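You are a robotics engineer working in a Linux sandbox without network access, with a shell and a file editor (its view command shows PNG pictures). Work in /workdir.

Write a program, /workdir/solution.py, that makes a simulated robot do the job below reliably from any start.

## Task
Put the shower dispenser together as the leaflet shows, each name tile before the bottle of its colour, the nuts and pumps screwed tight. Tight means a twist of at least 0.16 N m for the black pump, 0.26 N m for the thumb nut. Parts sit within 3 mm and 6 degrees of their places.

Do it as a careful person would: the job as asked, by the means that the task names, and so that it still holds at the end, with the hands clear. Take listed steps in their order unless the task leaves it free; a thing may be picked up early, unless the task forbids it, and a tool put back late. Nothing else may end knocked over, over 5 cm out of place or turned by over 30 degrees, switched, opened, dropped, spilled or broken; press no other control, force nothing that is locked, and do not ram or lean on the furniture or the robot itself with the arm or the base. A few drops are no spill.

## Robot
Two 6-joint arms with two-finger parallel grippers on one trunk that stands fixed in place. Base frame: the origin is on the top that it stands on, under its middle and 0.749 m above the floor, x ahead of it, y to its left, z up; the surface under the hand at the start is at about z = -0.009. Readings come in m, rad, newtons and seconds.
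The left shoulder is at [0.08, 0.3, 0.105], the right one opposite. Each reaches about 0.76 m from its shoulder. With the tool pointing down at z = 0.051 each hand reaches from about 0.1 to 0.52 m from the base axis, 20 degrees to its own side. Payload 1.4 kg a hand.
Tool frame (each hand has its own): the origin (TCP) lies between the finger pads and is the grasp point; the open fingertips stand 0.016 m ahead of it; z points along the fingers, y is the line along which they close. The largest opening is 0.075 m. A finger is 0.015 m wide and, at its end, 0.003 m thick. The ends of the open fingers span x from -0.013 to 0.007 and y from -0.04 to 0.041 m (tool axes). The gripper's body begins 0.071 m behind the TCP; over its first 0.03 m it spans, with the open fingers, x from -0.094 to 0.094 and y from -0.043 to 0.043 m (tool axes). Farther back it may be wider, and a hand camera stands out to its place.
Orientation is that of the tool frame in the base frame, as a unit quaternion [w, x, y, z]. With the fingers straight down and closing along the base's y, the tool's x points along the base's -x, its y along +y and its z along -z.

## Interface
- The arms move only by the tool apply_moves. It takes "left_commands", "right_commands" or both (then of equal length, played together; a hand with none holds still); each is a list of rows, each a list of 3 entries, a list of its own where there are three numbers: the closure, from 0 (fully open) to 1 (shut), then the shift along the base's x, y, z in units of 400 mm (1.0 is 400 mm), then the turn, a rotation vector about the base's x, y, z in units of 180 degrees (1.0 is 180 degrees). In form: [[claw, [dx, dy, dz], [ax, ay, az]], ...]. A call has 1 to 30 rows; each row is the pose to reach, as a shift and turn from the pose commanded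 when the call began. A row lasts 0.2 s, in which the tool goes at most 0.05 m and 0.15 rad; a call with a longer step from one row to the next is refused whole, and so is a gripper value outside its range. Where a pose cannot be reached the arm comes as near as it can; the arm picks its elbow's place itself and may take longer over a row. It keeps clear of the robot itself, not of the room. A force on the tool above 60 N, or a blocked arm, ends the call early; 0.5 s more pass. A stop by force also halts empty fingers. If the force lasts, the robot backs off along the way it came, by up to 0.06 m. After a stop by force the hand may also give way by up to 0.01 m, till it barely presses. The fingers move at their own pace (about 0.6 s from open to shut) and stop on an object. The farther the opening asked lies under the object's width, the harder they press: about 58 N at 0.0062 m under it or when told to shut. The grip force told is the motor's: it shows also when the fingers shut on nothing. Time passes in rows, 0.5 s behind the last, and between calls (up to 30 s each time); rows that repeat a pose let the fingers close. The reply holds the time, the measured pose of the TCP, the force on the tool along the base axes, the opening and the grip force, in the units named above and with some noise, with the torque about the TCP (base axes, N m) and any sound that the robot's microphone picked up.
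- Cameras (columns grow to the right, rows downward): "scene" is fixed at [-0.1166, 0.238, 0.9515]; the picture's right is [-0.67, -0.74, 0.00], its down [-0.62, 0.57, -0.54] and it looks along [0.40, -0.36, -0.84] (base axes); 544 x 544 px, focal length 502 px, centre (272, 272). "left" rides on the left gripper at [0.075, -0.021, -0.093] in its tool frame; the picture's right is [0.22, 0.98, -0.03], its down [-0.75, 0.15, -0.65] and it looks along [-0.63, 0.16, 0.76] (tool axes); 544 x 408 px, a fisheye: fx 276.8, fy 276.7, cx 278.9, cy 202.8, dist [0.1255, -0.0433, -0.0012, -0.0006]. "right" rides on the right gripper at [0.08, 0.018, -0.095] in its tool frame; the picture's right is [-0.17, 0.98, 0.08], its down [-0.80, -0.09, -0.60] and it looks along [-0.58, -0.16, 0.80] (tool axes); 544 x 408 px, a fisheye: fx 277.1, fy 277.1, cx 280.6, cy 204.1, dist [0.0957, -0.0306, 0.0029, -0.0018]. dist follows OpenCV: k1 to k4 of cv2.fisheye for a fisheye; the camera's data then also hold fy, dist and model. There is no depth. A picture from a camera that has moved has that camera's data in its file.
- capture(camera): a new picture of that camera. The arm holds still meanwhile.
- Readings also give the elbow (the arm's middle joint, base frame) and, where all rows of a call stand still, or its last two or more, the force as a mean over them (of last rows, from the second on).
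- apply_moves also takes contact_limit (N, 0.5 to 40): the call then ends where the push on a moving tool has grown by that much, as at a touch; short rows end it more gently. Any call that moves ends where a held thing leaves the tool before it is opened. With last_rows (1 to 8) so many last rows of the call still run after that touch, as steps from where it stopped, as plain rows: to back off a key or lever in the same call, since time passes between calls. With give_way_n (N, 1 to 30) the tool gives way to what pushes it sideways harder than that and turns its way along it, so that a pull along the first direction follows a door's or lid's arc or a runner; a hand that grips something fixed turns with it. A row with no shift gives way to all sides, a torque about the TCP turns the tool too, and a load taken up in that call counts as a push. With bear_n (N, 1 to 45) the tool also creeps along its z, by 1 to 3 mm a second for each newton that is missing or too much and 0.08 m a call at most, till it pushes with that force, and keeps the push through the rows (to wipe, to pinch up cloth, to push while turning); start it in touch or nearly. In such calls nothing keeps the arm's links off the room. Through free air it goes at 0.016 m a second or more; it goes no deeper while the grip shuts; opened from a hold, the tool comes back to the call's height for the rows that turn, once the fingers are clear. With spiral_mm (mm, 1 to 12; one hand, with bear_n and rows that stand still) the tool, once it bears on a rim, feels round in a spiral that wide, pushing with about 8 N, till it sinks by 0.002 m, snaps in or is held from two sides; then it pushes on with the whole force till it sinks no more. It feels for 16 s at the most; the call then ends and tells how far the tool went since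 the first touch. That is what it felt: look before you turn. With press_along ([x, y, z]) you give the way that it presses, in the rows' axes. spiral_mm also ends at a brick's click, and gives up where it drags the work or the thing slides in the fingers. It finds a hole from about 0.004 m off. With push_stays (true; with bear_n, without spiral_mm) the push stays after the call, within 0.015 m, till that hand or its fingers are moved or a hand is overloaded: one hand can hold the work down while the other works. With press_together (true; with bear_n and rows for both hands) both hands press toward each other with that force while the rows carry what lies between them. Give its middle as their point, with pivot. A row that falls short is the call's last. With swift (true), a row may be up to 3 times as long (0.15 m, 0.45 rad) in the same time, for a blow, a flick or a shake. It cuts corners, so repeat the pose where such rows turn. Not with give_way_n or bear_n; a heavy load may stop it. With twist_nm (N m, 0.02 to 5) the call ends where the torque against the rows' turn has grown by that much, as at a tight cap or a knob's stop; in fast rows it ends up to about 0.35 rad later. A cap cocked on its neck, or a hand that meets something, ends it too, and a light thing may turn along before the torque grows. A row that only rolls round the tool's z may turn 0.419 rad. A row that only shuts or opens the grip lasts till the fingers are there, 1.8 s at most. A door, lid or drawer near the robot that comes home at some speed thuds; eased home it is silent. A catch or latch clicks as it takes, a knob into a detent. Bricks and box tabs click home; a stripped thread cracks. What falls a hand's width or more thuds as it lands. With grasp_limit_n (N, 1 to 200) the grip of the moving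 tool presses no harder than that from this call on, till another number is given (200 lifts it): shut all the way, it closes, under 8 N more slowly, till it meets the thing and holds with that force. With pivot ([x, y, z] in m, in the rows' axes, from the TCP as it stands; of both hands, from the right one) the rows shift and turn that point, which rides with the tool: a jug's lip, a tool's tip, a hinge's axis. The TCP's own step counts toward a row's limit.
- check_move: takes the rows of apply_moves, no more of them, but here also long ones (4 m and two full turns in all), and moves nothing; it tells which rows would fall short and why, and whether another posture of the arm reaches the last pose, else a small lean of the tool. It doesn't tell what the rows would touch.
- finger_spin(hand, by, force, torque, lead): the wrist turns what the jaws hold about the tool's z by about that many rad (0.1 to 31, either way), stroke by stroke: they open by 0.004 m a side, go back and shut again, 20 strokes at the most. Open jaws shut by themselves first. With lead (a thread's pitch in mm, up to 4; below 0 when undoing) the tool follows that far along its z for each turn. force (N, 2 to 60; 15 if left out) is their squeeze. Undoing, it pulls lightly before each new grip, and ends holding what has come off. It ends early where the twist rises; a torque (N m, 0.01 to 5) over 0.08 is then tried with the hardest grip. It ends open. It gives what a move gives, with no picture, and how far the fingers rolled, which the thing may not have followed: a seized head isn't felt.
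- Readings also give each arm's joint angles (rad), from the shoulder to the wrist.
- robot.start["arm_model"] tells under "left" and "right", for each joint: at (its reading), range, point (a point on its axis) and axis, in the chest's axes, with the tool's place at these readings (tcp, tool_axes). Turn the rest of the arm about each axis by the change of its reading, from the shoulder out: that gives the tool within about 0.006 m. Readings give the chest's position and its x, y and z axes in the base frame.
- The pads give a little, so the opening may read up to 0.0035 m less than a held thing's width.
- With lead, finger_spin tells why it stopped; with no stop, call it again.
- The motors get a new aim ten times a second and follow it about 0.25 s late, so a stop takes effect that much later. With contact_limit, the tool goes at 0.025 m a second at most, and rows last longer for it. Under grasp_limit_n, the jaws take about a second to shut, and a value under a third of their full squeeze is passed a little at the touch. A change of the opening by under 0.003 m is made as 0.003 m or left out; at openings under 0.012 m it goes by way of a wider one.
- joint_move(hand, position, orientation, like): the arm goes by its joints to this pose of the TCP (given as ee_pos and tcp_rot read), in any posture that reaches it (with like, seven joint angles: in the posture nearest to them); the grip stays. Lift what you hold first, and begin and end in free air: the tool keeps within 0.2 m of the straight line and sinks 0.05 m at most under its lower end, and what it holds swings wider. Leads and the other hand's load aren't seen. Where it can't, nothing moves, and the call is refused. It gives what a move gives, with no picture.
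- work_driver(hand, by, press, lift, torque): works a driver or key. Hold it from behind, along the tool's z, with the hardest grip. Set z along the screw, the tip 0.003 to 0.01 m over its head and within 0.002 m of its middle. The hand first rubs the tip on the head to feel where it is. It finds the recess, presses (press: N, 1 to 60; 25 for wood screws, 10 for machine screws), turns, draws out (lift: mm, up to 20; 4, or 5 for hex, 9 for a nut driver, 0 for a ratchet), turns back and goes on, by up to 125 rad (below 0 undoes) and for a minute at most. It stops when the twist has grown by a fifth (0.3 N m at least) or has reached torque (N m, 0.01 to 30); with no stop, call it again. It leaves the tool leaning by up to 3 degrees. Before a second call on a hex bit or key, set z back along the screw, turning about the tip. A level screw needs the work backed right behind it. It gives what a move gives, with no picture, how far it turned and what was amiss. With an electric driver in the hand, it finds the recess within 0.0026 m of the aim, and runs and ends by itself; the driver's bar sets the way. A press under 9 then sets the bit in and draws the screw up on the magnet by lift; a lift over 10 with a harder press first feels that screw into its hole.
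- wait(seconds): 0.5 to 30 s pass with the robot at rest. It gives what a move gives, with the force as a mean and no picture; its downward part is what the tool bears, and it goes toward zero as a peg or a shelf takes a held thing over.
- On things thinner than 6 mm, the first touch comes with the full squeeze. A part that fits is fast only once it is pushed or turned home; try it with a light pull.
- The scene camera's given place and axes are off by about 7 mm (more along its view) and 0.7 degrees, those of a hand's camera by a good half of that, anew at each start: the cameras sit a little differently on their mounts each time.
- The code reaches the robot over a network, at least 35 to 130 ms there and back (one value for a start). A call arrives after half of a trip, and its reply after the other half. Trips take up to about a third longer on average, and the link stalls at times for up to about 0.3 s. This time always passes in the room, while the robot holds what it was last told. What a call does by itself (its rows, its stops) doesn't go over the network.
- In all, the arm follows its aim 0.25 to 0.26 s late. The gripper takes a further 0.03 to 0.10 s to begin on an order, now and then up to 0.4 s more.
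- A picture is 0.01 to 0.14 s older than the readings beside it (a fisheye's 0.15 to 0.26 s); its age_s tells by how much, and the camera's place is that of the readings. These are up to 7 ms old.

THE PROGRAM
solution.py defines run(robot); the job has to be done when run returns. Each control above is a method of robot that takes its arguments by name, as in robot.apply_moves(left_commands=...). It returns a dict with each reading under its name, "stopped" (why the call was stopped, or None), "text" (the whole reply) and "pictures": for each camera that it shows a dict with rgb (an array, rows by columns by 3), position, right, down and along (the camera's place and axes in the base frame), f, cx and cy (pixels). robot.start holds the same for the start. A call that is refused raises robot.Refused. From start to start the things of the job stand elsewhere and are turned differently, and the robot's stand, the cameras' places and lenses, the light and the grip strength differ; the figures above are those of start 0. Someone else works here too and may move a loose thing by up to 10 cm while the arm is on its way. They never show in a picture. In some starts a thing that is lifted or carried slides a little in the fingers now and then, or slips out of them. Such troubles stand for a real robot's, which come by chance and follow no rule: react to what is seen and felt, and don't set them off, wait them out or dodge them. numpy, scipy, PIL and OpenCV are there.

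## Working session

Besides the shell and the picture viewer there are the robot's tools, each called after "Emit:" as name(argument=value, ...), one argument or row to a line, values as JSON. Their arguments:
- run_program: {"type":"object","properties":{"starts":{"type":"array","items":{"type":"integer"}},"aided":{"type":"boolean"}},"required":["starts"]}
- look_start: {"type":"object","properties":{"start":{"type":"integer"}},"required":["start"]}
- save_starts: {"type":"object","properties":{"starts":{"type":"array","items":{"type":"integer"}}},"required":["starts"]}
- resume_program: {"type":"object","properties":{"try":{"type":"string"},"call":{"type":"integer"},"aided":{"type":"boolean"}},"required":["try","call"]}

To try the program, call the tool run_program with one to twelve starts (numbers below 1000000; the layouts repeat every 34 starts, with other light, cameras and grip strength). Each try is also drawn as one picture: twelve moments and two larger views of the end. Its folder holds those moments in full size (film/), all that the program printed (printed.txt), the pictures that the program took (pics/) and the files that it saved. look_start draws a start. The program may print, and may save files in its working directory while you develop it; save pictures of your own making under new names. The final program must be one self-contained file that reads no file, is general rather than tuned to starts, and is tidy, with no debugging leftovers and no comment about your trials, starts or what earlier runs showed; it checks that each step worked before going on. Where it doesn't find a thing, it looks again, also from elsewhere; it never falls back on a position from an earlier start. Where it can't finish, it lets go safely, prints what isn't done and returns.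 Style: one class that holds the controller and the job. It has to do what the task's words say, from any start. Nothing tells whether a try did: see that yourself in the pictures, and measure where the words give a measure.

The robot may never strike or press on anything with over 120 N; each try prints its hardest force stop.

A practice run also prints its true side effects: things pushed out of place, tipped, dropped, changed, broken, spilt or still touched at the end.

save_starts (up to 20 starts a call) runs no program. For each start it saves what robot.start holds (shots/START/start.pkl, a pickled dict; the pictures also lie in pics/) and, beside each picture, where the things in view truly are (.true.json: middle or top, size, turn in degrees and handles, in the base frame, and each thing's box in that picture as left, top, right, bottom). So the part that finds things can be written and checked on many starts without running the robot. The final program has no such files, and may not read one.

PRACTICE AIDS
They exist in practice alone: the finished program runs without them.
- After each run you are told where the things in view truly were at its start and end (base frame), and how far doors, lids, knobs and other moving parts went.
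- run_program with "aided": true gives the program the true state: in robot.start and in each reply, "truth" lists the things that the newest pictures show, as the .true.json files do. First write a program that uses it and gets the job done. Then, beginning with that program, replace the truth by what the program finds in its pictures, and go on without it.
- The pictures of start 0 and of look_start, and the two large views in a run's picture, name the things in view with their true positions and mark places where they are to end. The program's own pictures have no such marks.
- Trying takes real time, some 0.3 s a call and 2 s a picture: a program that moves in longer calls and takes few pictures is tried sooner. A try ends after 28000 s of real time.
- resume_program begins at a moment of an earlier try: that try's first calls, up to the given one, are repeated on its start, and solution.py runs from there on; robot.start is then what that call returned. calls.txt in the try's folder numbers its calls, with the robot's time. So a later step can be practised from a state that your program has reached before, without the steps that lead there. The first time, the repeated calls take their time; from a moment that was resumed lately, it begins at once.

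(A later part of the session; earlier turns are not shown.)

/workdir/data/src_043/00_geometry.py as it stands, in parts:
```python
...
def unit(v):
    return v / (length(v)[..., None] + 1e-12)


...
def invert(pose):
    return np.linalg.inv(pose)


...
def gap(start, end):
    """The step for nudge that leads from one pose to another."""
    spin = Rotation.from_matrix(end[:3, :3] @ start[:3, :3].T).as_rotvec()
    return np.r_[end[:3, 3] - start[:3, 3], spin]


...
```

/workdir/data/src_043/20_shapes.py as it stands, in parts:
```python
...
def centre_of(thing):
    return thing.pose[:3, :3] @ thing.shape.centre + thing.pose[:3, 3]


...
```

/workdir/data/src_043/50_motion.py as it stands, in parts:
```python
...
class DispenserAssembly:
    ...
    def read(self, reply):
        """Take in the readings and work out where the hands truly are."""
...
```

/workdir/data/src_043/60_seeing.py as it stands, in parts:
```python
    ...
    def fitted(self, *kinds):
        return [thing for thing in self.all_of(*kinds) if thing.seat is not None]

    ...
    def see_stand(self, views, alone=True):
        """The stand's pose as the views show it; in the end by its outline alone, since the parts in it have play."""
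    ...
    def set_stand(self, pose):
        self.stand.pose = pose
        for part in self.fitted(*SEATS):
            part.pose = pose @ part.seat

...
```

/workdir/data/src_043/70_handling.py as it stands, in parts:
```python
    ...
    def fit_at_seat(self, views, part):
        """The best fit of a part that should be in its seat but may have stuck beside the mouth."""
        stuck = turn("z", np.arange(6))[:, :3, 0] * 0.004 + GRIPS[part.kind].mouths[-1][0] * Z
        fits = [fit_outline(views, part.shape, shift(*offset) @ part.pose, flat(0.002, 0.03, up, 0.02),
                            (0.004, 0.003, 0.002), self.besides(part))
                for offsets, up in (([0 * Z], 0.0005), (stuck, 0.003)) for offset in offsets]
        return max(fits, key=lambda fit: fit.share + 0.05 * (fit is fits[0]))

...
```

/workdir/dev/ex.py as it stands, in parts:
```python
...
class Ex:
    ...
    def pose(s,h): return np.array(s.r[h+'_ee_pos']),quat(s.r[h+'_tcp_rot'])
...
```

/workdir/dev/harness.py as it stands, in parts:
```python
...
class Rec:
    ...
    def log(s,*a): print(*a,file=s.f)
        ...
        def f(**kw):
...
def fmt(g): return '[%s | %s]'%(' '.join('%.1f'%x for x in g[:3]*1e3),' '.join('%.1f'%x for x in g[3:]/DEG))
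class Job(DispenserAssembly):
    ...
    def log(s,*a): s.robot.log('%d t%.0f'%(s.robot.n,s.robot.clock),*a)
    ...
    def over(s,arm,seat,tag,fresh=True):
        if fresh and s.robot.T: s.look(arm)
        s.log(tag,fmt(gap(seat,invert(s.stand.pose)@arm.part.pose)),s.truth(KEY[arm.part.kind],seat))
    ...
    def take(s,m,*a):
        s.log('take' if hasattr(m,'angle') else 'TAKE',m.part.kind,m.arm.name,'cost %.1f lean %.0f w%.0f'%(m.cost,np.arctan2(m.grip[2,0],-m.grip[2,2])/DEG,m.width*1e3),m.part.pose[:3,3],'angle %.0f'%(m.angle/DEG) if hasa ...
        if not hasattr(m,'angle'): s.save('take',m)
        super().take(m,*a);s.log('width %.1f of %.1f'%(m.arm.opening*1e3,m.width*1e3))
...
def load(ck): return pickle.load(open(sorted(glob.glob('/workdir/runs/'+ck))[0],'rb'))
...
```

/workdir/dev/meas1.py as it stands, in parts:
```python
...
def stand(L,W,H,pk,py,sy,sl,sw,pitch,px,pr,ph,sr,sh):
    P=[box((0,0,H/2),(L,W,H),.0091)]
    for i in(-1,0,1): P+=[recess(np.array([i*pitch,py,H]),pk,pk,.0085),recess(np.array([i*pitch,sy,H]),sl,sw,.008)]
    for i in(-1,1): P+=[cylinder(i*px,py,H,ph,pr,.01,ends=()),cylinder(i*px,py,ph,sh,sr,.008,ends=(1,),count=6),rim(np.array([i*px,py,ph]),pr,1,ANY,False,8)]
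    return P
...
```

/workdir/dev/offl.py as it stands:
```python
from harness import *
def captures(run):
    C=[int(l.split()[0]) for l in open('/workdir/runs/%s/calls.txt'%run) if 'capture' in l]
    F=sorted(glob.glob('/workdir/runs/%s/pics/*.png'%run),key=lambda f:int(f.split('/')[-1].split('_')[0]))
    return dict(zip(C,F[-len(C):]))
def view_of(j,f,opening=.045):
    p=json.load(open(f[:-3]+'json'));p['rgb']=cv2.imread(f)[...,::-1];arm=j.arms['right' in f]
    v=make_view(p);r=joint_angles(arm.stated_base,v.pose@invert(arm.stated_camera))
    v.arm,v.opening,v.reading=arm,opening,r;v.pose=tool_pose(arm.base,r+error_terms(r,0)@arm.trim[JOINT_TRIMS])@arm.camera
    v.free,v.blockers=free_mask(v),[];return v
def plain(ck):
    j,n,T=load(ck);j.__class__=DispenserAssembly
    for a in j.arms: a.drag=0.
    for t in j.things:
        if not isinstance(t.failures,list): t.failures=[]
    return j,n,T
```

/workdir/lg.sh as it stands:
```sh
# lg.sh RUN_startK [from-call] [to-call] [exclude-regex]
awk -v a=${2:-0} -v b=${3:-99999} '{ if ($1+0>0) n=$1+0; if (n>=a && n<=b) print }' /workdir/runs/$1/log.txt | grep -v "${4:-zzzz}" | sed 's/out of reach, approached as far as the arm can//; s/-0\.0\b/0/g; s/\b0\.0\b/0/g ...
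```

View /workdir/v/a.jpg

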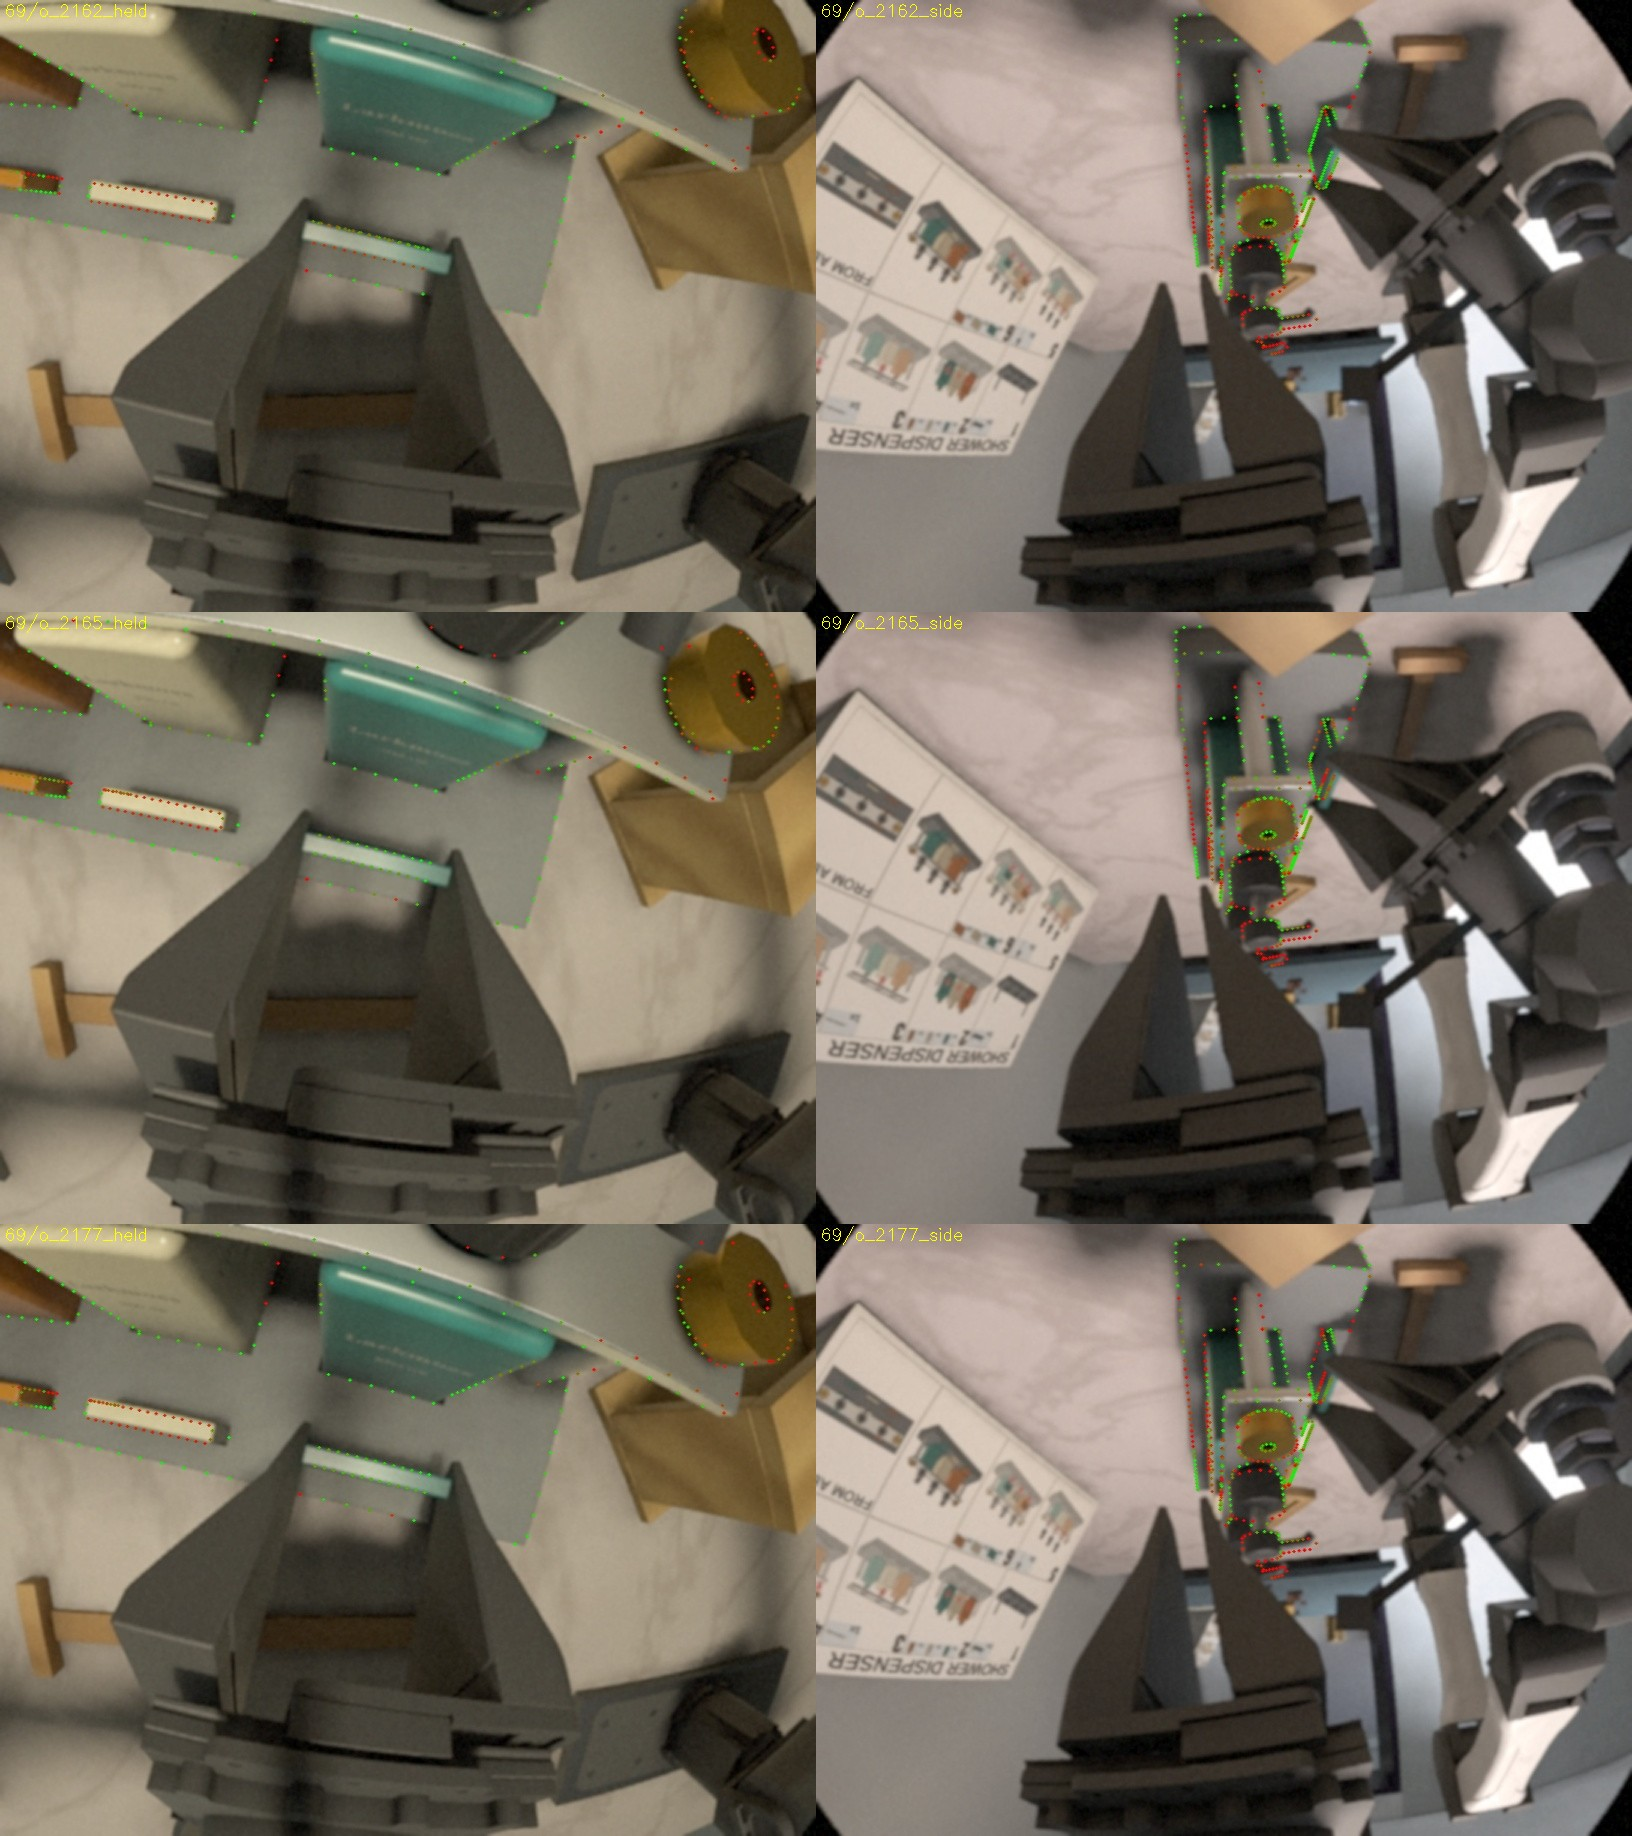

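View /workdir/v/b.jpg

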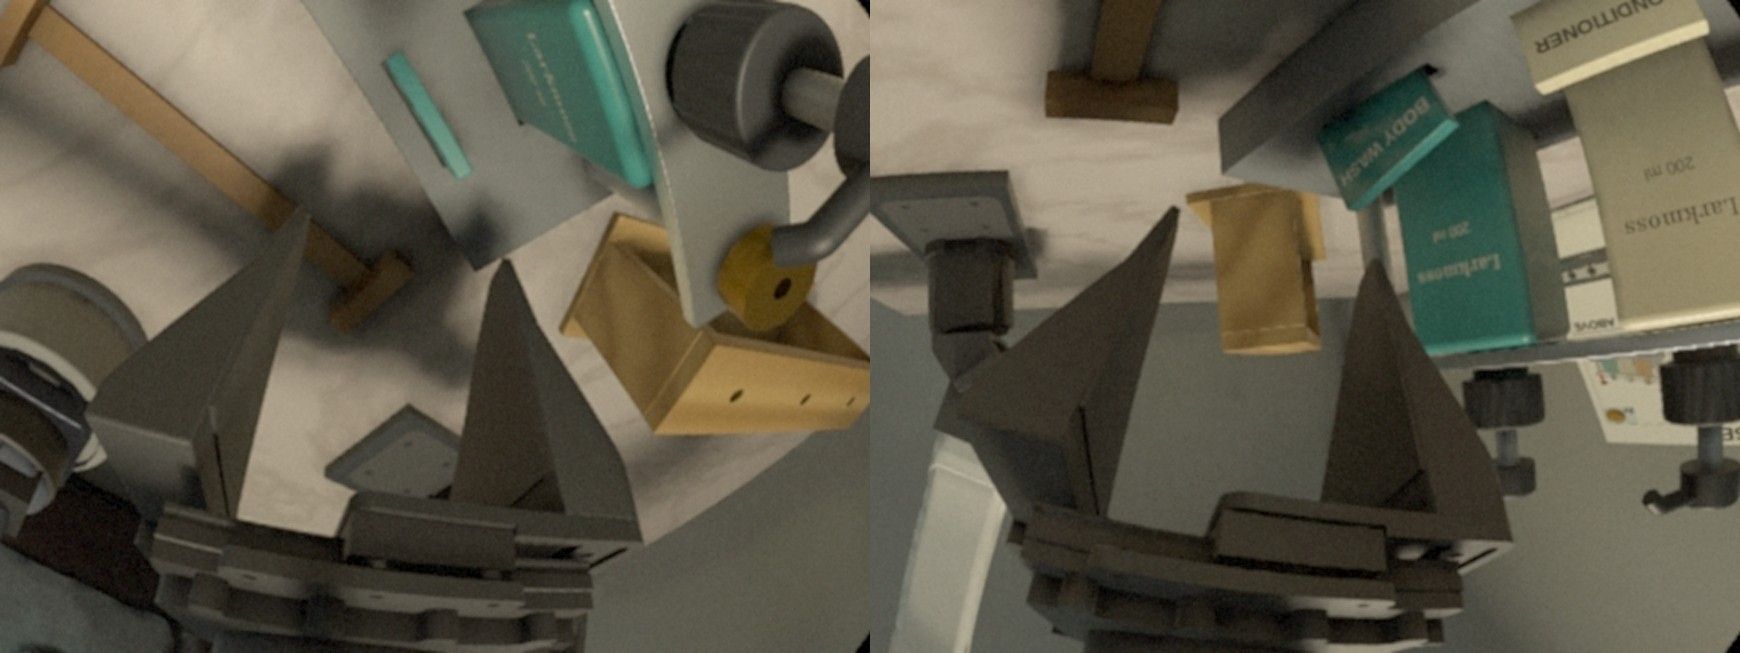

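```bash
cd /workdir
cd dev && cat > t_conf.py <<'E'
from offl import *
import re
kinds=sys.argv[2:]
for d in sorted(glob.glob('/workdir/runs/%s_start*'%sys.argv[1])):
    run=d.split('/')[-1];C=captures(run);K=sorted(glob.glob(d+'/ck_*_take.pkl')+glob.glob(d+'/ck_*_end.pkl'))
    for l in open(d+'/log.txt'):
        if 'SEATED' not in l: continue
        n=int(l.split()[0]);ck=[k for k in K if int(k.split('ck_')[1][:4])>=n][0]
        kind=[k for k in SEATS if k in l]
        if not kind or kind[0] not in kinds or int(ck.split('ck_')[1][:4])>n+25: continue
        kind=kind[0];j,_,_=plain(ck.split('runs/')[1])
        before=[k for k in K if int(k.split('ck_')[1][:4])<n][-1];m=load(before.split('runs/')[1])[0].extra
        part=min(j.fitted(kind),key=lambda p:abs(p.seat[0,3]-m.seat[0,3]),default=None)
        if part is None: continue
        V=[view_of(j,C[c],.056) for c in [c for c in C if c<=n][-2:]]
        j.set_stand(j.see_stand(V));f=j.fit_at_seat(V,part)
        print(run,n,kind,'%.2f n%d'%(f.share,f.count),fmt(gap(invert(j.stand.pose)@part.pose,invert(j.stand.pose)@f.pose)),'face',['%.2f'%(unit(v.pose[:3,3]-centre_of(part))@part.pose[:3,1]) for v in V],' '.join(l.split()[-7:-3]))
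E
python t_conf.py 043 tile; cat ../src/00_geometry.py | sed -n 1,116p | grep -A12 "^def flat\|^def nudge\|^def gap\|^def upright"
```

```text
043_start68 1568 tile 0.77 n102 [-0.4 -0.4 -0.3 | -0.0 0.2 -0.2] face ['-0.19', '0.27'] yaw 0 tilt 0
043_start68 1604 tile 0.67 n95 [-1.3 1.6 -0.9 | 1.5 0.1 0.3] face ['-0.16', '-0.19'] yaw 0 tilt 0
043_start68 1646 tile 0.67 n98 [0.2 0.8 -0.1 | 0.7 -0.4 0.0] face ['0.21', '-0.14'] yaw 0 tilt 0
043_start69 2021 tile 0.58 n116 [-1.8 1.7 -0.1 | -0.8 1.8 0.3] face ['0.67', '0.41'] yaw 179 tilt 0
043_start69 2097 tile 0.77 n80 [0.5 1.3 -0.7 | 0.8 0.1 0.1] face ['-0.18', '-0.05'] yaw 0 tilt 0
043_start69 2185 tile 0.45 n99 [0.3 1.3 -0.0 | 1.0 0.5 1.1] face ['0.05', '0.71'] yaw 180 tilt 17
043_start70 1538 tile 0.73 n112 [-0.7 -0.0 0.1 | -1.0 0.1 -0.6] face ['0.58', '-0.10'] yaw 179 tilt 0
043_start70 1596 tile 0.75 n103 [0.3 0.6 0.5 | 0.6 0.2 0.0] face ['0.19', '0.30'] yaw 180 tilt 0
043_start70 1650 tile 0.66 n103 [-0.6 -0.3 0.3 | -0.4 0.8 -0.4] face ['-0.39', '0.13'] yaw -1 tilt 0
043_start71 1703 tile 0.76 n100 [-0.5 0.7 0.4 | 0.6 0.1 0.0] face ['0.50', '0.03'] yaw 180 tilt 0
043_start71 1921 tile 0.65 n99 [-0.8 1.1 -1.0 | 0.8 -0.5 -0.4] face ['0.30', '0.24'] yaw 180 tilt 0
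043_start71 1983 tile 0.69 n100 [0.3 -0.2 -0.1 | -1.2 -1.6 -0.1] face ['-0.69', '0.05'] yaw 0 tilt 0
043_start72 1592 tile 0.54 n95 [0.1 0.4 0.3 | 0.4 0.5 -0.2] face ['0.12', '-0.13'] yaw 179 tilt 0
043_start72 1634 tile 0.87 n92 [0.4 1.0 -1.0 | 1.1 0.2 -0.7] face ['0.56', '0.08'] yaw 179 tilt 0
043_start72 1690 tile 0.76 n100 [0.9 0.7 -0.8 | 0.5 -0.6 0.4] face ['0.27', '0.35'] yaw 180 tilt 0
043_start73 1586 tile 0.77 n104 [0.1 0.8 -0.4 | 1.1 0.3 -0.5] face ['0.45', '-0.16'] yaw 179 tilt 0
043_start73 1628 tile 0.64 n107 [0.3 1.0 -1.5 | -0.6 0.4 -0.1] face ['0.25', '0.60'] yaw 180 tilt 1
043_start73 1664 tile 0.82 n100 [-1.0 1.1 -0.3 | 0.9 0.2 -0.1] face ['-0.50', '-0.04'] yaw 0 tilt 0
043_start74 1548 tile 0.63 n115 [-0.3 -0.0 -0.2 | 0.1 -0.1 0.7] face ['0.11', '-0.33'] yaw 181 tilt 0
043_start74 1609 tile 0.82 n108 [1.0 0.6 -0.4 | 0.3 -0.5 -0.2] face ['-0.18', '0.36'] yaw 180 tilt 0
043_start74 1684 tile 0.75 n95 [-0.2 1.3 -0.8 | 1.5 0.3 -0.5] face ['-0.06', '-0.20'] yaw -1 tilt 0
043_start75 1586 tile 0.75 n80 [0.2 0.5 0.2 | 0.7 0.1 0.2] face ['-0.58', '-0.03'] yaw 180 tilt 0
043_start75 1634 tile 0.73 n91 [-0.1 -0.1 -1.6 | -0.3 0.6 0.2] face ['-0.56', '-0.16'] yaw 0 tilt 0
043_start75 1672 tile 0.73 n100 [-0.7 -0.6 -0.2 | 3.5 0.1 0.4] face ['0.60', '0.10'] yaw 180 tilt 6
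043_start76 1454 tile 0.76 n93 [0.6 0.1 -0.1 | 0.0 0.3 1.0] face ['-0.28', '0.14'] yaw 181 tilt 0
043_start76 1501 tile 0.80 n98 [1.5 0.8 -0.9 | -0.6 -1.0 -0.5] face ['-0.25', '-0.53'] yaw 180 tilt 0
043_start76 1543 tile 0.72 n108 [0.7 0.3 -1.5 | 0.0 -0.0 -0.0] face ['-0.36', '-0.55'] yaw 180 tilt 0
043_start77 1659 tile 0.80 n107 [0.7 -0.6 0.1 | -1.6 0.7 0.2] face ['-0.19', '-0.29'] yaw 180 tilt 0
043_start77 1719 tile 0.82 n84 [0.2 -0.8 0.3 | -1.6 -0.1 1.6] face ['-0.09', '0.06'] yaw 182 tilt 0
043_start77 1779 tile 0.67 n96 [-0.1 0.5 0.4 | 0.4 -0.5 -0.1] face ['-0.16', '0.13'] yaw 0 tilt 0
043_start78 1892 tile 0.44 n111 [0.1 -1.5 1.5 | 1.9 0.8 1.3] face ['0.62', '0.27'] yaw 180 tilt 0
043_start78 2023 tile 0.76 n100 [-0.1 1.1 -1.6 | -0.0 0.7 0.4] face ['0.28', '0.33'] yaw 0 tilt 0
043_start78 2305 tile 0.68 n108 [5.8 -0.6 7.5 | 2.2 0.0 -1.8] face ['0.23', '0.07'] yaw 0 tilt 0
043_start79 1481 tile 0.60 n110 [0.1 -0.6 -0.7 | -1.9 0.3 0.5] face ['-0.45', '-0.26'] yaw 181 tilt 0
043_start79 1520 tile 0.75 n110 [-0.8 1.3 1.1 | 2.2 0.0 -0.4] face ['-0.56', '-0.19'] yaw 180 tilt 0
043_start79 1648 tile 0.63 n92 [0.2 1.5 -0.2 | 1.3 -0.2 0.1] face ['-0.11', '0.00'] yaw 180 tilt 0
def nudge(pose, step):
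    """The pose shifted by step[:3] and turned about its origin by step[3:]."""
    result = pose.copy()
    result[:3, 3] += step[:3]
    result[:3, :3] = Rotation.from_rotvec(step[3:]).as_matrix() @ pose[:3, :3]
    return result


def gap(start, end):
    """The step for nudge that leads from one pose to another."""
    spin = Rotation.from_matrix(end[:3, :3] @ start[:3, :3].T).as_rotvec()
    return np.r_[end[:3, 3] - start[:3, 3], spin]


def between(start, end, step):
    """Poses on the straight way from start (left out) to end, step (m) or 5 * step (rad) apart at most."""
    whole = gap(start, end)
    count = int(max(length(whole[:3]), length(whole[3:]) / 5) / step) + 1
    return np.array([nudge(start, whole * (n + 1) / count) for n in range(count)])


--
def upright(pose):
    return shift(*pose[:3, 3]) @ turn("z", yaw_of(pose))


def grid(*axes):
    """Every combination of the given values, one flat array for each axis."""
    return [a.ravel() for a in np.meshgrid(*axes, indexing="ij")]


def shortest_way(roads, is_open):
    """The nodes on the shortest way from node 0 to node 1 by open roads, given their lengths; None if none is found."""
    is_open = functools.cache(lambda a, b, test=is_open: test([a, b]))
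    for _ in range(150):
```

```bash
cd /workdir && grep -h "SEATED" runs/0{38,39,40,42,43}_start*/log.txt | awk '{k="?"; for(i=1;i<=NF;i++){ if($i=="tilt") t=$(i+1); if ($i~/^(tile|bottle|bar|nut|pump)$/) k=$i}; print k, $3, t}' | sort | uniq -c; grep "SEATED.*tile.*tilt [2-9]" runs/0{38,39,40,42,43}_start*/log.txt; ./lg.sh 043_start75 1634 1700 "stand"; ./lg.sh 043_start78 2023 2400 "stand\|settle"
```

```text
     55 bar SEATED 0
      2 bar SEATED 180
    174 bottle SEATED 0
    206 nut SEATED 0
      1 nut UNSEATED 0
      3 nut UNSEATED 180
      1 nut UNSEATED 90
    338 pump SEATED 0
    147 tile SEATED 0
      4 tile SEATED 1
      1 tile SEATED 17
      1 tile SEATED 5
      7 tile SEATED 6
      2 tile UNSEATED 90
runs/038_start1/log.txt:1413 t3118 UNSEATED teal tile (-0 14) foot 28 yaw 180 tilt 90 want foot 16
runs/038_start6/log.txt:1624 t3246 UNSEATED teal tile (-1 -9) foot 28 yaw -4 tilt 90 want foot 16
runs/039_start0/log.txt:1158 t2436 SEATED teal tile (1 -1) foot 17 yaw 0 tilt 6 want foot 17
runs/039_start0/log.txt:1202 t2518 SEATED cream tile (0 -1) foot 17 yaw 0 tilt 5 want foot 17
runs/039_start19/log.txt:1696 t3328 SEATED cream tile (1 -1) foot 17 yaw 0 tilt 6 want foot 17
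runs/039_start19/log.txt:1748 t3415 SEATED orange tile (0 -1) foot 17 yaw 180 tilt 6 want foot 17
runs/039_start4/log.txt:1214 t2493 SEATED orange tile (0 -2) foot 16 yaw 180 tilt 6 want foot 16
runs/042_start53/log.txt:1579 t3424 SEATED cream tile (1 -1) foot 17 yaw 0 tilt 6 want foot 17
runs/042_start54/log.txt:1826 t3745 SEATED cream tile (2 -1) foot 15 yaw 181 tilt 6 want foot 16
runs/043_start75/log.txt:1672 t3380 SEATED cream tile (0 -1) foot 16 yaw 180 tilt 6 want foot 16
1634 t3308 SEATED orange tile (1 0) foot 16 yaw 0 tilt 0 want foot 16
1634 t3308 TAKE tile left cost 13.8 lean -0 w6 [0.325 0.451 0.006] 
1637 t3316 refit1 tile 0.76 [-0.3 -0.6 -0.1 | 0 0 0.1] true off 8 tilt 0/1
1637 t3316 settle 0 [-0.1 -0.6 0.6 | -0.3 -0.2 -0.3] -> [-0.1 -0.6 0.6 | -0.3 -0.2 -0.3]
1638 t3318 settle 0 [0.9 0.2 0.2 | -0.1 -0.2 -0.2] -> [0.9 0.2 0.2 | -0.1 -0.2 -0.2]
1639 t3319 width 5.0 of 5.9
1646 t3340 held 0.81 [0.2 0.3 -0.2 | 0.2 -0.2 -0.1]
1646 t3340 OVER kin 23.3 [0.5 -0.7 23.5 | -0.1 0 0.1] cream tile (0 -2) foot 38 yaw 180 tilt 6
1649 t3344 settle 3 [-2.8 0.6 4.8 | 0.7 1.7 0.1] -> [0.7 -0.5 2.0 | 0.4 0.8 -0.2]
1651 t3344 held 0.84 [-0.3 -0.2 0 | 0.1 -0.4 0.6]
1651 t3344 OVER kin 20.6 [0.5 3.5 20.9 | 0.8 -0.5 -0.8] cream tile (1 2) foot 36 yaw 180 tilt 7
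1660 t3357 settle 9 [2.3 -0.6 5.6 | -0.3 0.1 -0.8] -> [0.5 -0.2 0.8 | -0.1 1.1 0.5]
1664 t3361 held 0.65 [0.3 -0.2 -0.1 | 0.3 0.1 -0.3]
1664 t3361 OVER kin 2.2 [-0.2 0.1 2.7 | -2.1 -0.1 0.8] cream tile (-0 -0) foot 17 yaw 181 tilt 5
1664 t3361 PECK tile mouth 11.8 1 True
1672 t3380 SEATED cream tile (0 -1) foot 16 yaw 180 tilt 6 want foot 16
1674 t3389 END cpu 252 {}
2023 t4398 SEATED orange tile (-1 1) foot 17 yaw 0 tilt 0 want foot 17
2023 t4398 TAKE tile left cost 32.1 lean -46 w50 [0.271 0.246 0.023] 
   #2025 apply_moves left hand : row 23 (row 23: the arm would meet the robot's body; short by 0.005 m and 0.035 rad)
2027 t4407 MISHAP tile the left arm falls short @ advance take travel follow send
2042 t4447 refit3 tile 0.28 [1.8 -0.3 0 | -0.1 -0.1 2.1] true off 8 tilt 0/1
2042 t4447 refit3 tile 0.34 [0.9 -0.3 0 | -0.1 0 -0.7] true off 9 tilt 0/1
2042 t4447 TAKE tile left cost 37.9 lean -46 w50 [0.273 0.245 0.023] 
   #2045 apply_moves left hand : row 16 (row 16: the arm would meet the robot's body; short by 0.004 m and 0.035 rad)
   #2047 REFUSED joint_move it found no way there; nothing moved
2048 t4461 refit1 tile 0.67 [0.9 -4.2 -1.7 | 0 0 0] true off 11 tilt 0/1
2058 t4477 width 49.2 of 49.6
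2064 t4487 held 0.77 [0.6 0.5 1.2 | 0.6 1.1 2.1]
2064 t4487 OVER kin 24.2 [-4.7 1.0 21.6 | -0.6 0.8 -1.2] cream tile (-5 1) foot 38 yaw -1 tilt 1
2068 t4490 held 0.71 [0 0 0 | -0.4 0 0.1]
2068 t4490 OVER kin 19.2 [0.7 1.6 19.3 | 0.1 -1.7 0.7] cream tile (-1 1) foot 36 yaw 1 tilt 2
2083 t4512 held 0.73 [0 -0.1 0.1 | -0.1 0.3 -0.5]
2083 t4512 OVER kin 18.0 [-2.4 0.4 18.0 | 0 -0.5 1.3] cream tile (-4 0) foot 35 yaw 1 tilt 1
   FORCE 16 call 2094
   FORCE 15 call 2095
2098 t4534 held 0.73 [0.1 -0.1 -0.1 | 0.4 0.5 0]
2098 t4534 OVER kin 17.0 [-3.7 -0.5 18.3 | -0.4 0 0.1] cream tile (-5 -1) foot 35 yaw 0 tilt 1
   FORCE 15 call 2102
   FORCE 18 call 2103
2106 t4545 held 0.67 [0.1 0 -0.3 | -0.1 0.2 0]
2106 t4545 OVER kin 19.6 [-2.4 1.0 19.8 | 0.1 -0.1 0.7] cream tile (-4 1) foot 37 yaw 1 tilt 2
2121 t4567 held 0.73 [0.1 0 0.1 | 0 0.3 -0.2]
2121 t4567 OVER kin 21.5 [-3.0 0.3 20.3 | -0.1 -0.2 1.0] cream tile (-4 0) foot 37 yaw 1 tilt 1
2136 t4589 held 0.70 [0 0 -0.2 | -0.1 0.2 -0.2]
2136 t4589 OVER kin 17.5 [-1.7 -0.9 17.3 | -0.4 0 0.8] cream tile (-3 -1) foot 34 yaw 0 tilt 1
   FORCE 17 call 2147
   FORCE 15 call 2148
2151 t4611 held 0.74 [0.1 0 -0.1 | -0.3 0.4 0]
2151 t4611 OVER kin 18.9 [-2.7 -0.4 18.3 | -0.2 -0.4 1.0] cream tile (-4 0) foot 35 yaw 0 tilt 1
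2166 t4633 held 0.72 [-0.1 0 0.2 | 0 -0.2 -0.1]
2166 t4633 OVER kin 18.0 [-1.3 -0.2 19.3 | 0.2 -0.6 0.8] cream tile (-2 0) foot 36 yaw 0 tilt 2
2179 t4655 PECK tile mouth 12.9 8 False
2179 t4655 RETRY tile
2184 t4662 held 0.73 [0 -0.2 0.1 | 0.4 0.5 0.1]
2184 t4662 OVER kin 22.4 [-6.9 -0.2 21.2 | -0.4 -0.3 1.5] cream tile (-8 -1) foot 38 yaw 1 tilt 1
2189 t4667 held 0.71 [0 -0.2 -0.2 | -0.2 0.4 -0.2]
2189 t4667 OVER kin 20.3 [0.3 3.1 20.7 | 1.5 -2.4 0.5] cream tile (-2 1) foot 36 yaw 0 tilt 5
   FORCE 16 call 2201
2204 t4688 held 0.74 [-0.1 0.1 0.3 | 0 0.1 0.1]
2204 t4688 OVER kin 18.5 [-2.8 -0.7 19.3 | 0.1 -0.1 1.0] cream tile (-4 -2) foot 36 yaw 1 tilt 2
2212 t4700 held 0.47 [0.6 -0.3 -1.1 | 1.3 0.3 0.9]
2212 t4700 OVER kin 1.9 [0.2 -0.7 0.9 | -0.9 -1.0 -0.8] cream tile (-2 -1) foot 17 yaw 0 tilt 2
2212 t4700 PECK tile mouth 12.9 2 True
   #2215 apply_moves left hand : row 3 (row 3: the arm would meet the robot's body; short by 0.009 m and 0 rad)
2217 t4706 MISHAP tile the left arm falls short @ advance fit let_go edge_away follow send
2301 t4874 refit3 tile 0.32 [0.2 1.7 0 | 0 0 1.3] true off 10 tilt 0/1
2301 t4874 refit3 tile 0.32 [-0.2 -1.8 0 | -0.3 -0.1 1.2] true off 10 tilt 0/0
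2305 t4882 SEATED cream tile (-1 0) foot 17 yaw 0 tilt 0 want foot 17
2307 t4890 END cpu 486 {}
```

```bash
cd /workdir && cat > dev/t_tl.py <<'E'
import glob,re,sys
for f in sorted(g for r in sys.argv[1:] for g in glob.glob('/workdir/runs/%s_start*/log.txt'%r)):
    L=open(f).read().split('\n');take=over=first=None
    for l in L:
        if 'TAKE tile' in l: take=l;first=None
        if 'OVER' in l and 'tile' in l: over=l;first=first or l
        if 'SEATED' in l and 'tile' in l and over:
            t0=int(over.split()[-1]);t1=int(l.split('tilt')[1].split()[0])
            if t0>=4 or t1>=2 or ' w6' in take or ' w7' in take: print(f.split('/')[3],' '.join(take.split()[4:10]),'| first',first.split()[-1],'| last',over.split('kin')[1],'->',t1)
E
python dev/t_tl.py 038 039 040 042 043
```

```text
038_start1 left cost 3.0 lean 35 w47 | first 1 | last  4.0 [3.2 -0.5 3.8 | 2.2 -2.5 -0.6] teal tile (1 -2) foot 32 yaw 180 tilt 1 -> 90
038_start10 left cost 3.8 lean -45 w50 | first 1 | last  2.8 [0.0 -0.0 3.3 | -3.7 1.0 0.6] cream tile (0 0) foot 20 yaw 0 tilt 4 -> 0
038_start10 left cost 14.1 lean -15 w6 | first 6 | last  0.5 [-0.8 0.6 0.6 | -3.6 1.6 -1.4] orange tile (0 -0) foot 17 yaw -1 tilt 3 -> 0
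038_start11 right cost 7.1 lean -25 w46 | first 4 | last  -0.2 [0.3 0.8 0.2 | 1.4 0.9 -0.3] teal tile (0 -2) foot 15 yaw 180 tilt 4 -> 0
038_start16 left cost 8.5 lean -25 w43 | first 2 | last  2.2 [-0.4 -0.3 2.1 | -0.2 4.0 0.6] orange tile (0 -0) foot 15 yaw -1 tilt 5 -> 0
038_start6 left cost 3.9 lean 25 w46 | first 1 | last  1.4 [0.9 0.7 0.6 | -1.7 3.2 1.2] teal tile (5 4) foot 34 yaw 0 tilt 11 -> 90
038_start8 right cost 2.8 lean -35 w46 | first 1 | last  3.3 [0.6 -1.7 3.4 | -4.9 -2.0 -0.5] orange tile (-1 1) foot 18 yaw 180 tilt 4 -> 0
039_start0 right cost 12.8 lean -15 w6 | first 6 | last  2.3 [-0.1 -0.3 3.1 | -3.1 -0.6 -0.5] teal tile (-0 -1) foot 19 yaw 0 tilt 3 -> 6
039_start0 right cost 12.8 lean -15 w6 | first 5 | last  2.1 [0.2 -0.2 2.4 | -3.8 -0.2 -1.0] cream tile (-1 -1) foot 18 yaw 0 tilt 2 -> 5
039_start17 right cost 3.5 lean -45 w44 | first 1 | last  1.5 [1.3 -0.8 1.7 | -3.4 -5.1 -0.2] cream tile (-0 0) foot 16 yaw 179 tilt 4 -> 0
039_start17 right cost 14.5 lean -15 w6 | first 6 | last  1.0 [-0.3 0.8 1.1 | -2.9 -0.9 -0.1] teal tile (-0 -0) foot 17 yaw 0 tilt 2 -> 0
039_start19 left cost 4.2 lean -35 w50 | first 1 | last  0.9 [0.2 -0.7 1.2 | -2.5 2.5 -0.2] teal tile (1 1) foot 17 yaw 180 tilt 4 -> 0
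039_start19 left cost 12.8 lean -15 w6 | first 6 | last  4.7 [0.2 -0.1 5.0 | -2.6 0.0 -0.8] cream tile (1 -0) foot 21 yaw -1 tilt 4 -> 6
039_start19 left cost 13.1 lean -0 w6 | first 6 | last  2.6 [-0.3 0.3 3.8 | -2.4 -0.1 -0.6] orange tile (1 -1) foot 20 yaw 180 tilt 4 -> 6
039_start4 left cost 13.7 lean -15 w6 | first 6 | last  1.7 [-0.1 0.5 2.2 | -2.6 0.1 0.1] orange tile (-0 -1) foot 17 yaw 180 tilt 4 -> 6
040_start23 right cost 13.9 lean 15 w6 | first 7 | last  4.7 [0.2 0.2 4.6 | -4.1 0.3 0.3] teal tile (-0 1) foot 19 yaw 181 tilt 1 -> 0
040_start26 right cost 14.4 lean -0 w6 | first 7 | last  0.6 [-0.1 0.3 0.3 | -2.6 -1.2 0.1] orange tile (-0 -1) foot 15 yaw 181 tilt 4 -> 0
040_start26 right cost 14.5 lean -0 w6 | first 6 | last  5.2 [-0.2 -0.4 6.0 | -3.5 0.6 0.2] cream tile (0 -0) foot 20 yaw 1 tilt 4 -> 0
042_start48 right cost 15.2 lean -0 w6 | first 6 | last  1.2 [0.6 0.4 1.4 | -1.3 -0.2 -0.5] teal tile (1 -0) foot 16 yaw 1 tilt 4 -> 0
042_start50 left cost 14.8 lean -0 w6 | first 6 | last  1.5 [0.1 0.3 1.5 | -1.8 1.2 0.5] orange tile (-1 -0) foot 15 yaw 180 tilt 5 -> 1
042_start51 right cost 14.5 lean -25 w6 | first 6 | last  2.8 [1.4 -0.1 3.4 | -5.1 -1.3 -1.0] teal tile (0 -1) foot 19 yaw -1 tilt 2 -> 0
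042_start53 left cost 4.2 lean -35 w50 | first 1 | last  3.2 [-0.6 -0.1 3.1 | -3.2 2.2 0.5] teal tile (0 0) foot 19 yaw 180 tilt 4 -> 0
042_start53 left cost 12.8 lean -15 w6 | first 6 | last  2.9 [-1.0 -0.0 3.1 | -4.5 -0.3 -0.8] orange tile (-1 -1) foot 19 yaw 180 tilt 2 -> 0
042_start53 left cost 12.9 lean -15 w6 | first 6 | last  1.5 [-0.0 -0.7 1.6 | -3.7 -0.1 -0.1] cream tile (-0 -1) foot 18 yaw 0 tilt 2 -> 6
042_start54 left cost 13.5 lean -15 w6 | first 6 | last  1.4 [0.3 0.6 1.5 | -0.6 0.5 0.3] cream tile (2 -1) foot 17 yaw 181 tilt 5 -> 6
042_start60 right cost 14.6 lean -0 w6 | first 6 | last  -0.2 [0.4 -0.6 0.2 | -3.2 -0.1 -0.5] cream tile (0 -0) foot 15 yaw 0 tilt 4 -> 0
042_start60 right cost 14.6 lean -15 w6 | first 6 | last  0.9 [0.0 0.4 0.4 | -3.6 0.7 -0.3] orange tile (-0 -1) foot 15 yaw 181 tilt 3 -> 0
043_start68 right cost 12.8 lean -15 w6 | first 6 | last  4.1 [-0.2 0.2 5.3 | -2.3 0.8 0.4] teal tile (-1 -1) foot 22 yaw 0 tilt 3 -> 0
043_start68 right cost 12.8 lean -15 w6 | first 6 | last  1.1 [0.7 0.2 1.8 | -3.3 -1.9 -0.3] cream tile (-1 -1) foot 17 yaw 0 tilt 3 -> 0
043_start69 left cost 15.3 lean 35 w47 | first 1 | last  4.3 [1.4 1.1 3.4 | 0.0 0.0 0.2] teal tile (2 1) foot 29 yaw 180 tilt 1 -> 17
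043_start73 left cost 14.6 lean -0 w6 | first 7 | last  3.2 [0.2 -0.1 3.5 | -2.2 -0.0 1.2] cream tile (-0 -1) foot 18 yaw 1 tilt 4 -> 0
043_start75 left cost 13.8 lean -0 w6 | first 6 | last  2.2 [-0.2 0.1 2.7 | -2.1 -0.1 0.8] cream tile (-0 -0) foot 17 yaw 181 tilt 5 -> 6
043_start76 right cost 3.4 lean -46 w47 | first 0 | last  1.8 [0.3 -0.4 1.6 | -3.9 -1.2 -0.5] cream tile (-0 1) foot 17 yaw 179 tilt 4 -> 0
043_start78 left cost 12.9 lean 15 w6 | first 6 | last  2.9 [-0.4 0.6 3.4 | -1.6 0.7 0.2] orange tile (-1 -0) foot 20 yaw 0 tilt 4 -> 0
043_start79 right cost 13.7 lean -15 w6 | first 7 | last  0.8 [0.1 0.2 0.8 | -2.2 -0.2 0.1] teal tile (0 -1) foot 15 yaw 180 tilt 4 -> 0
```

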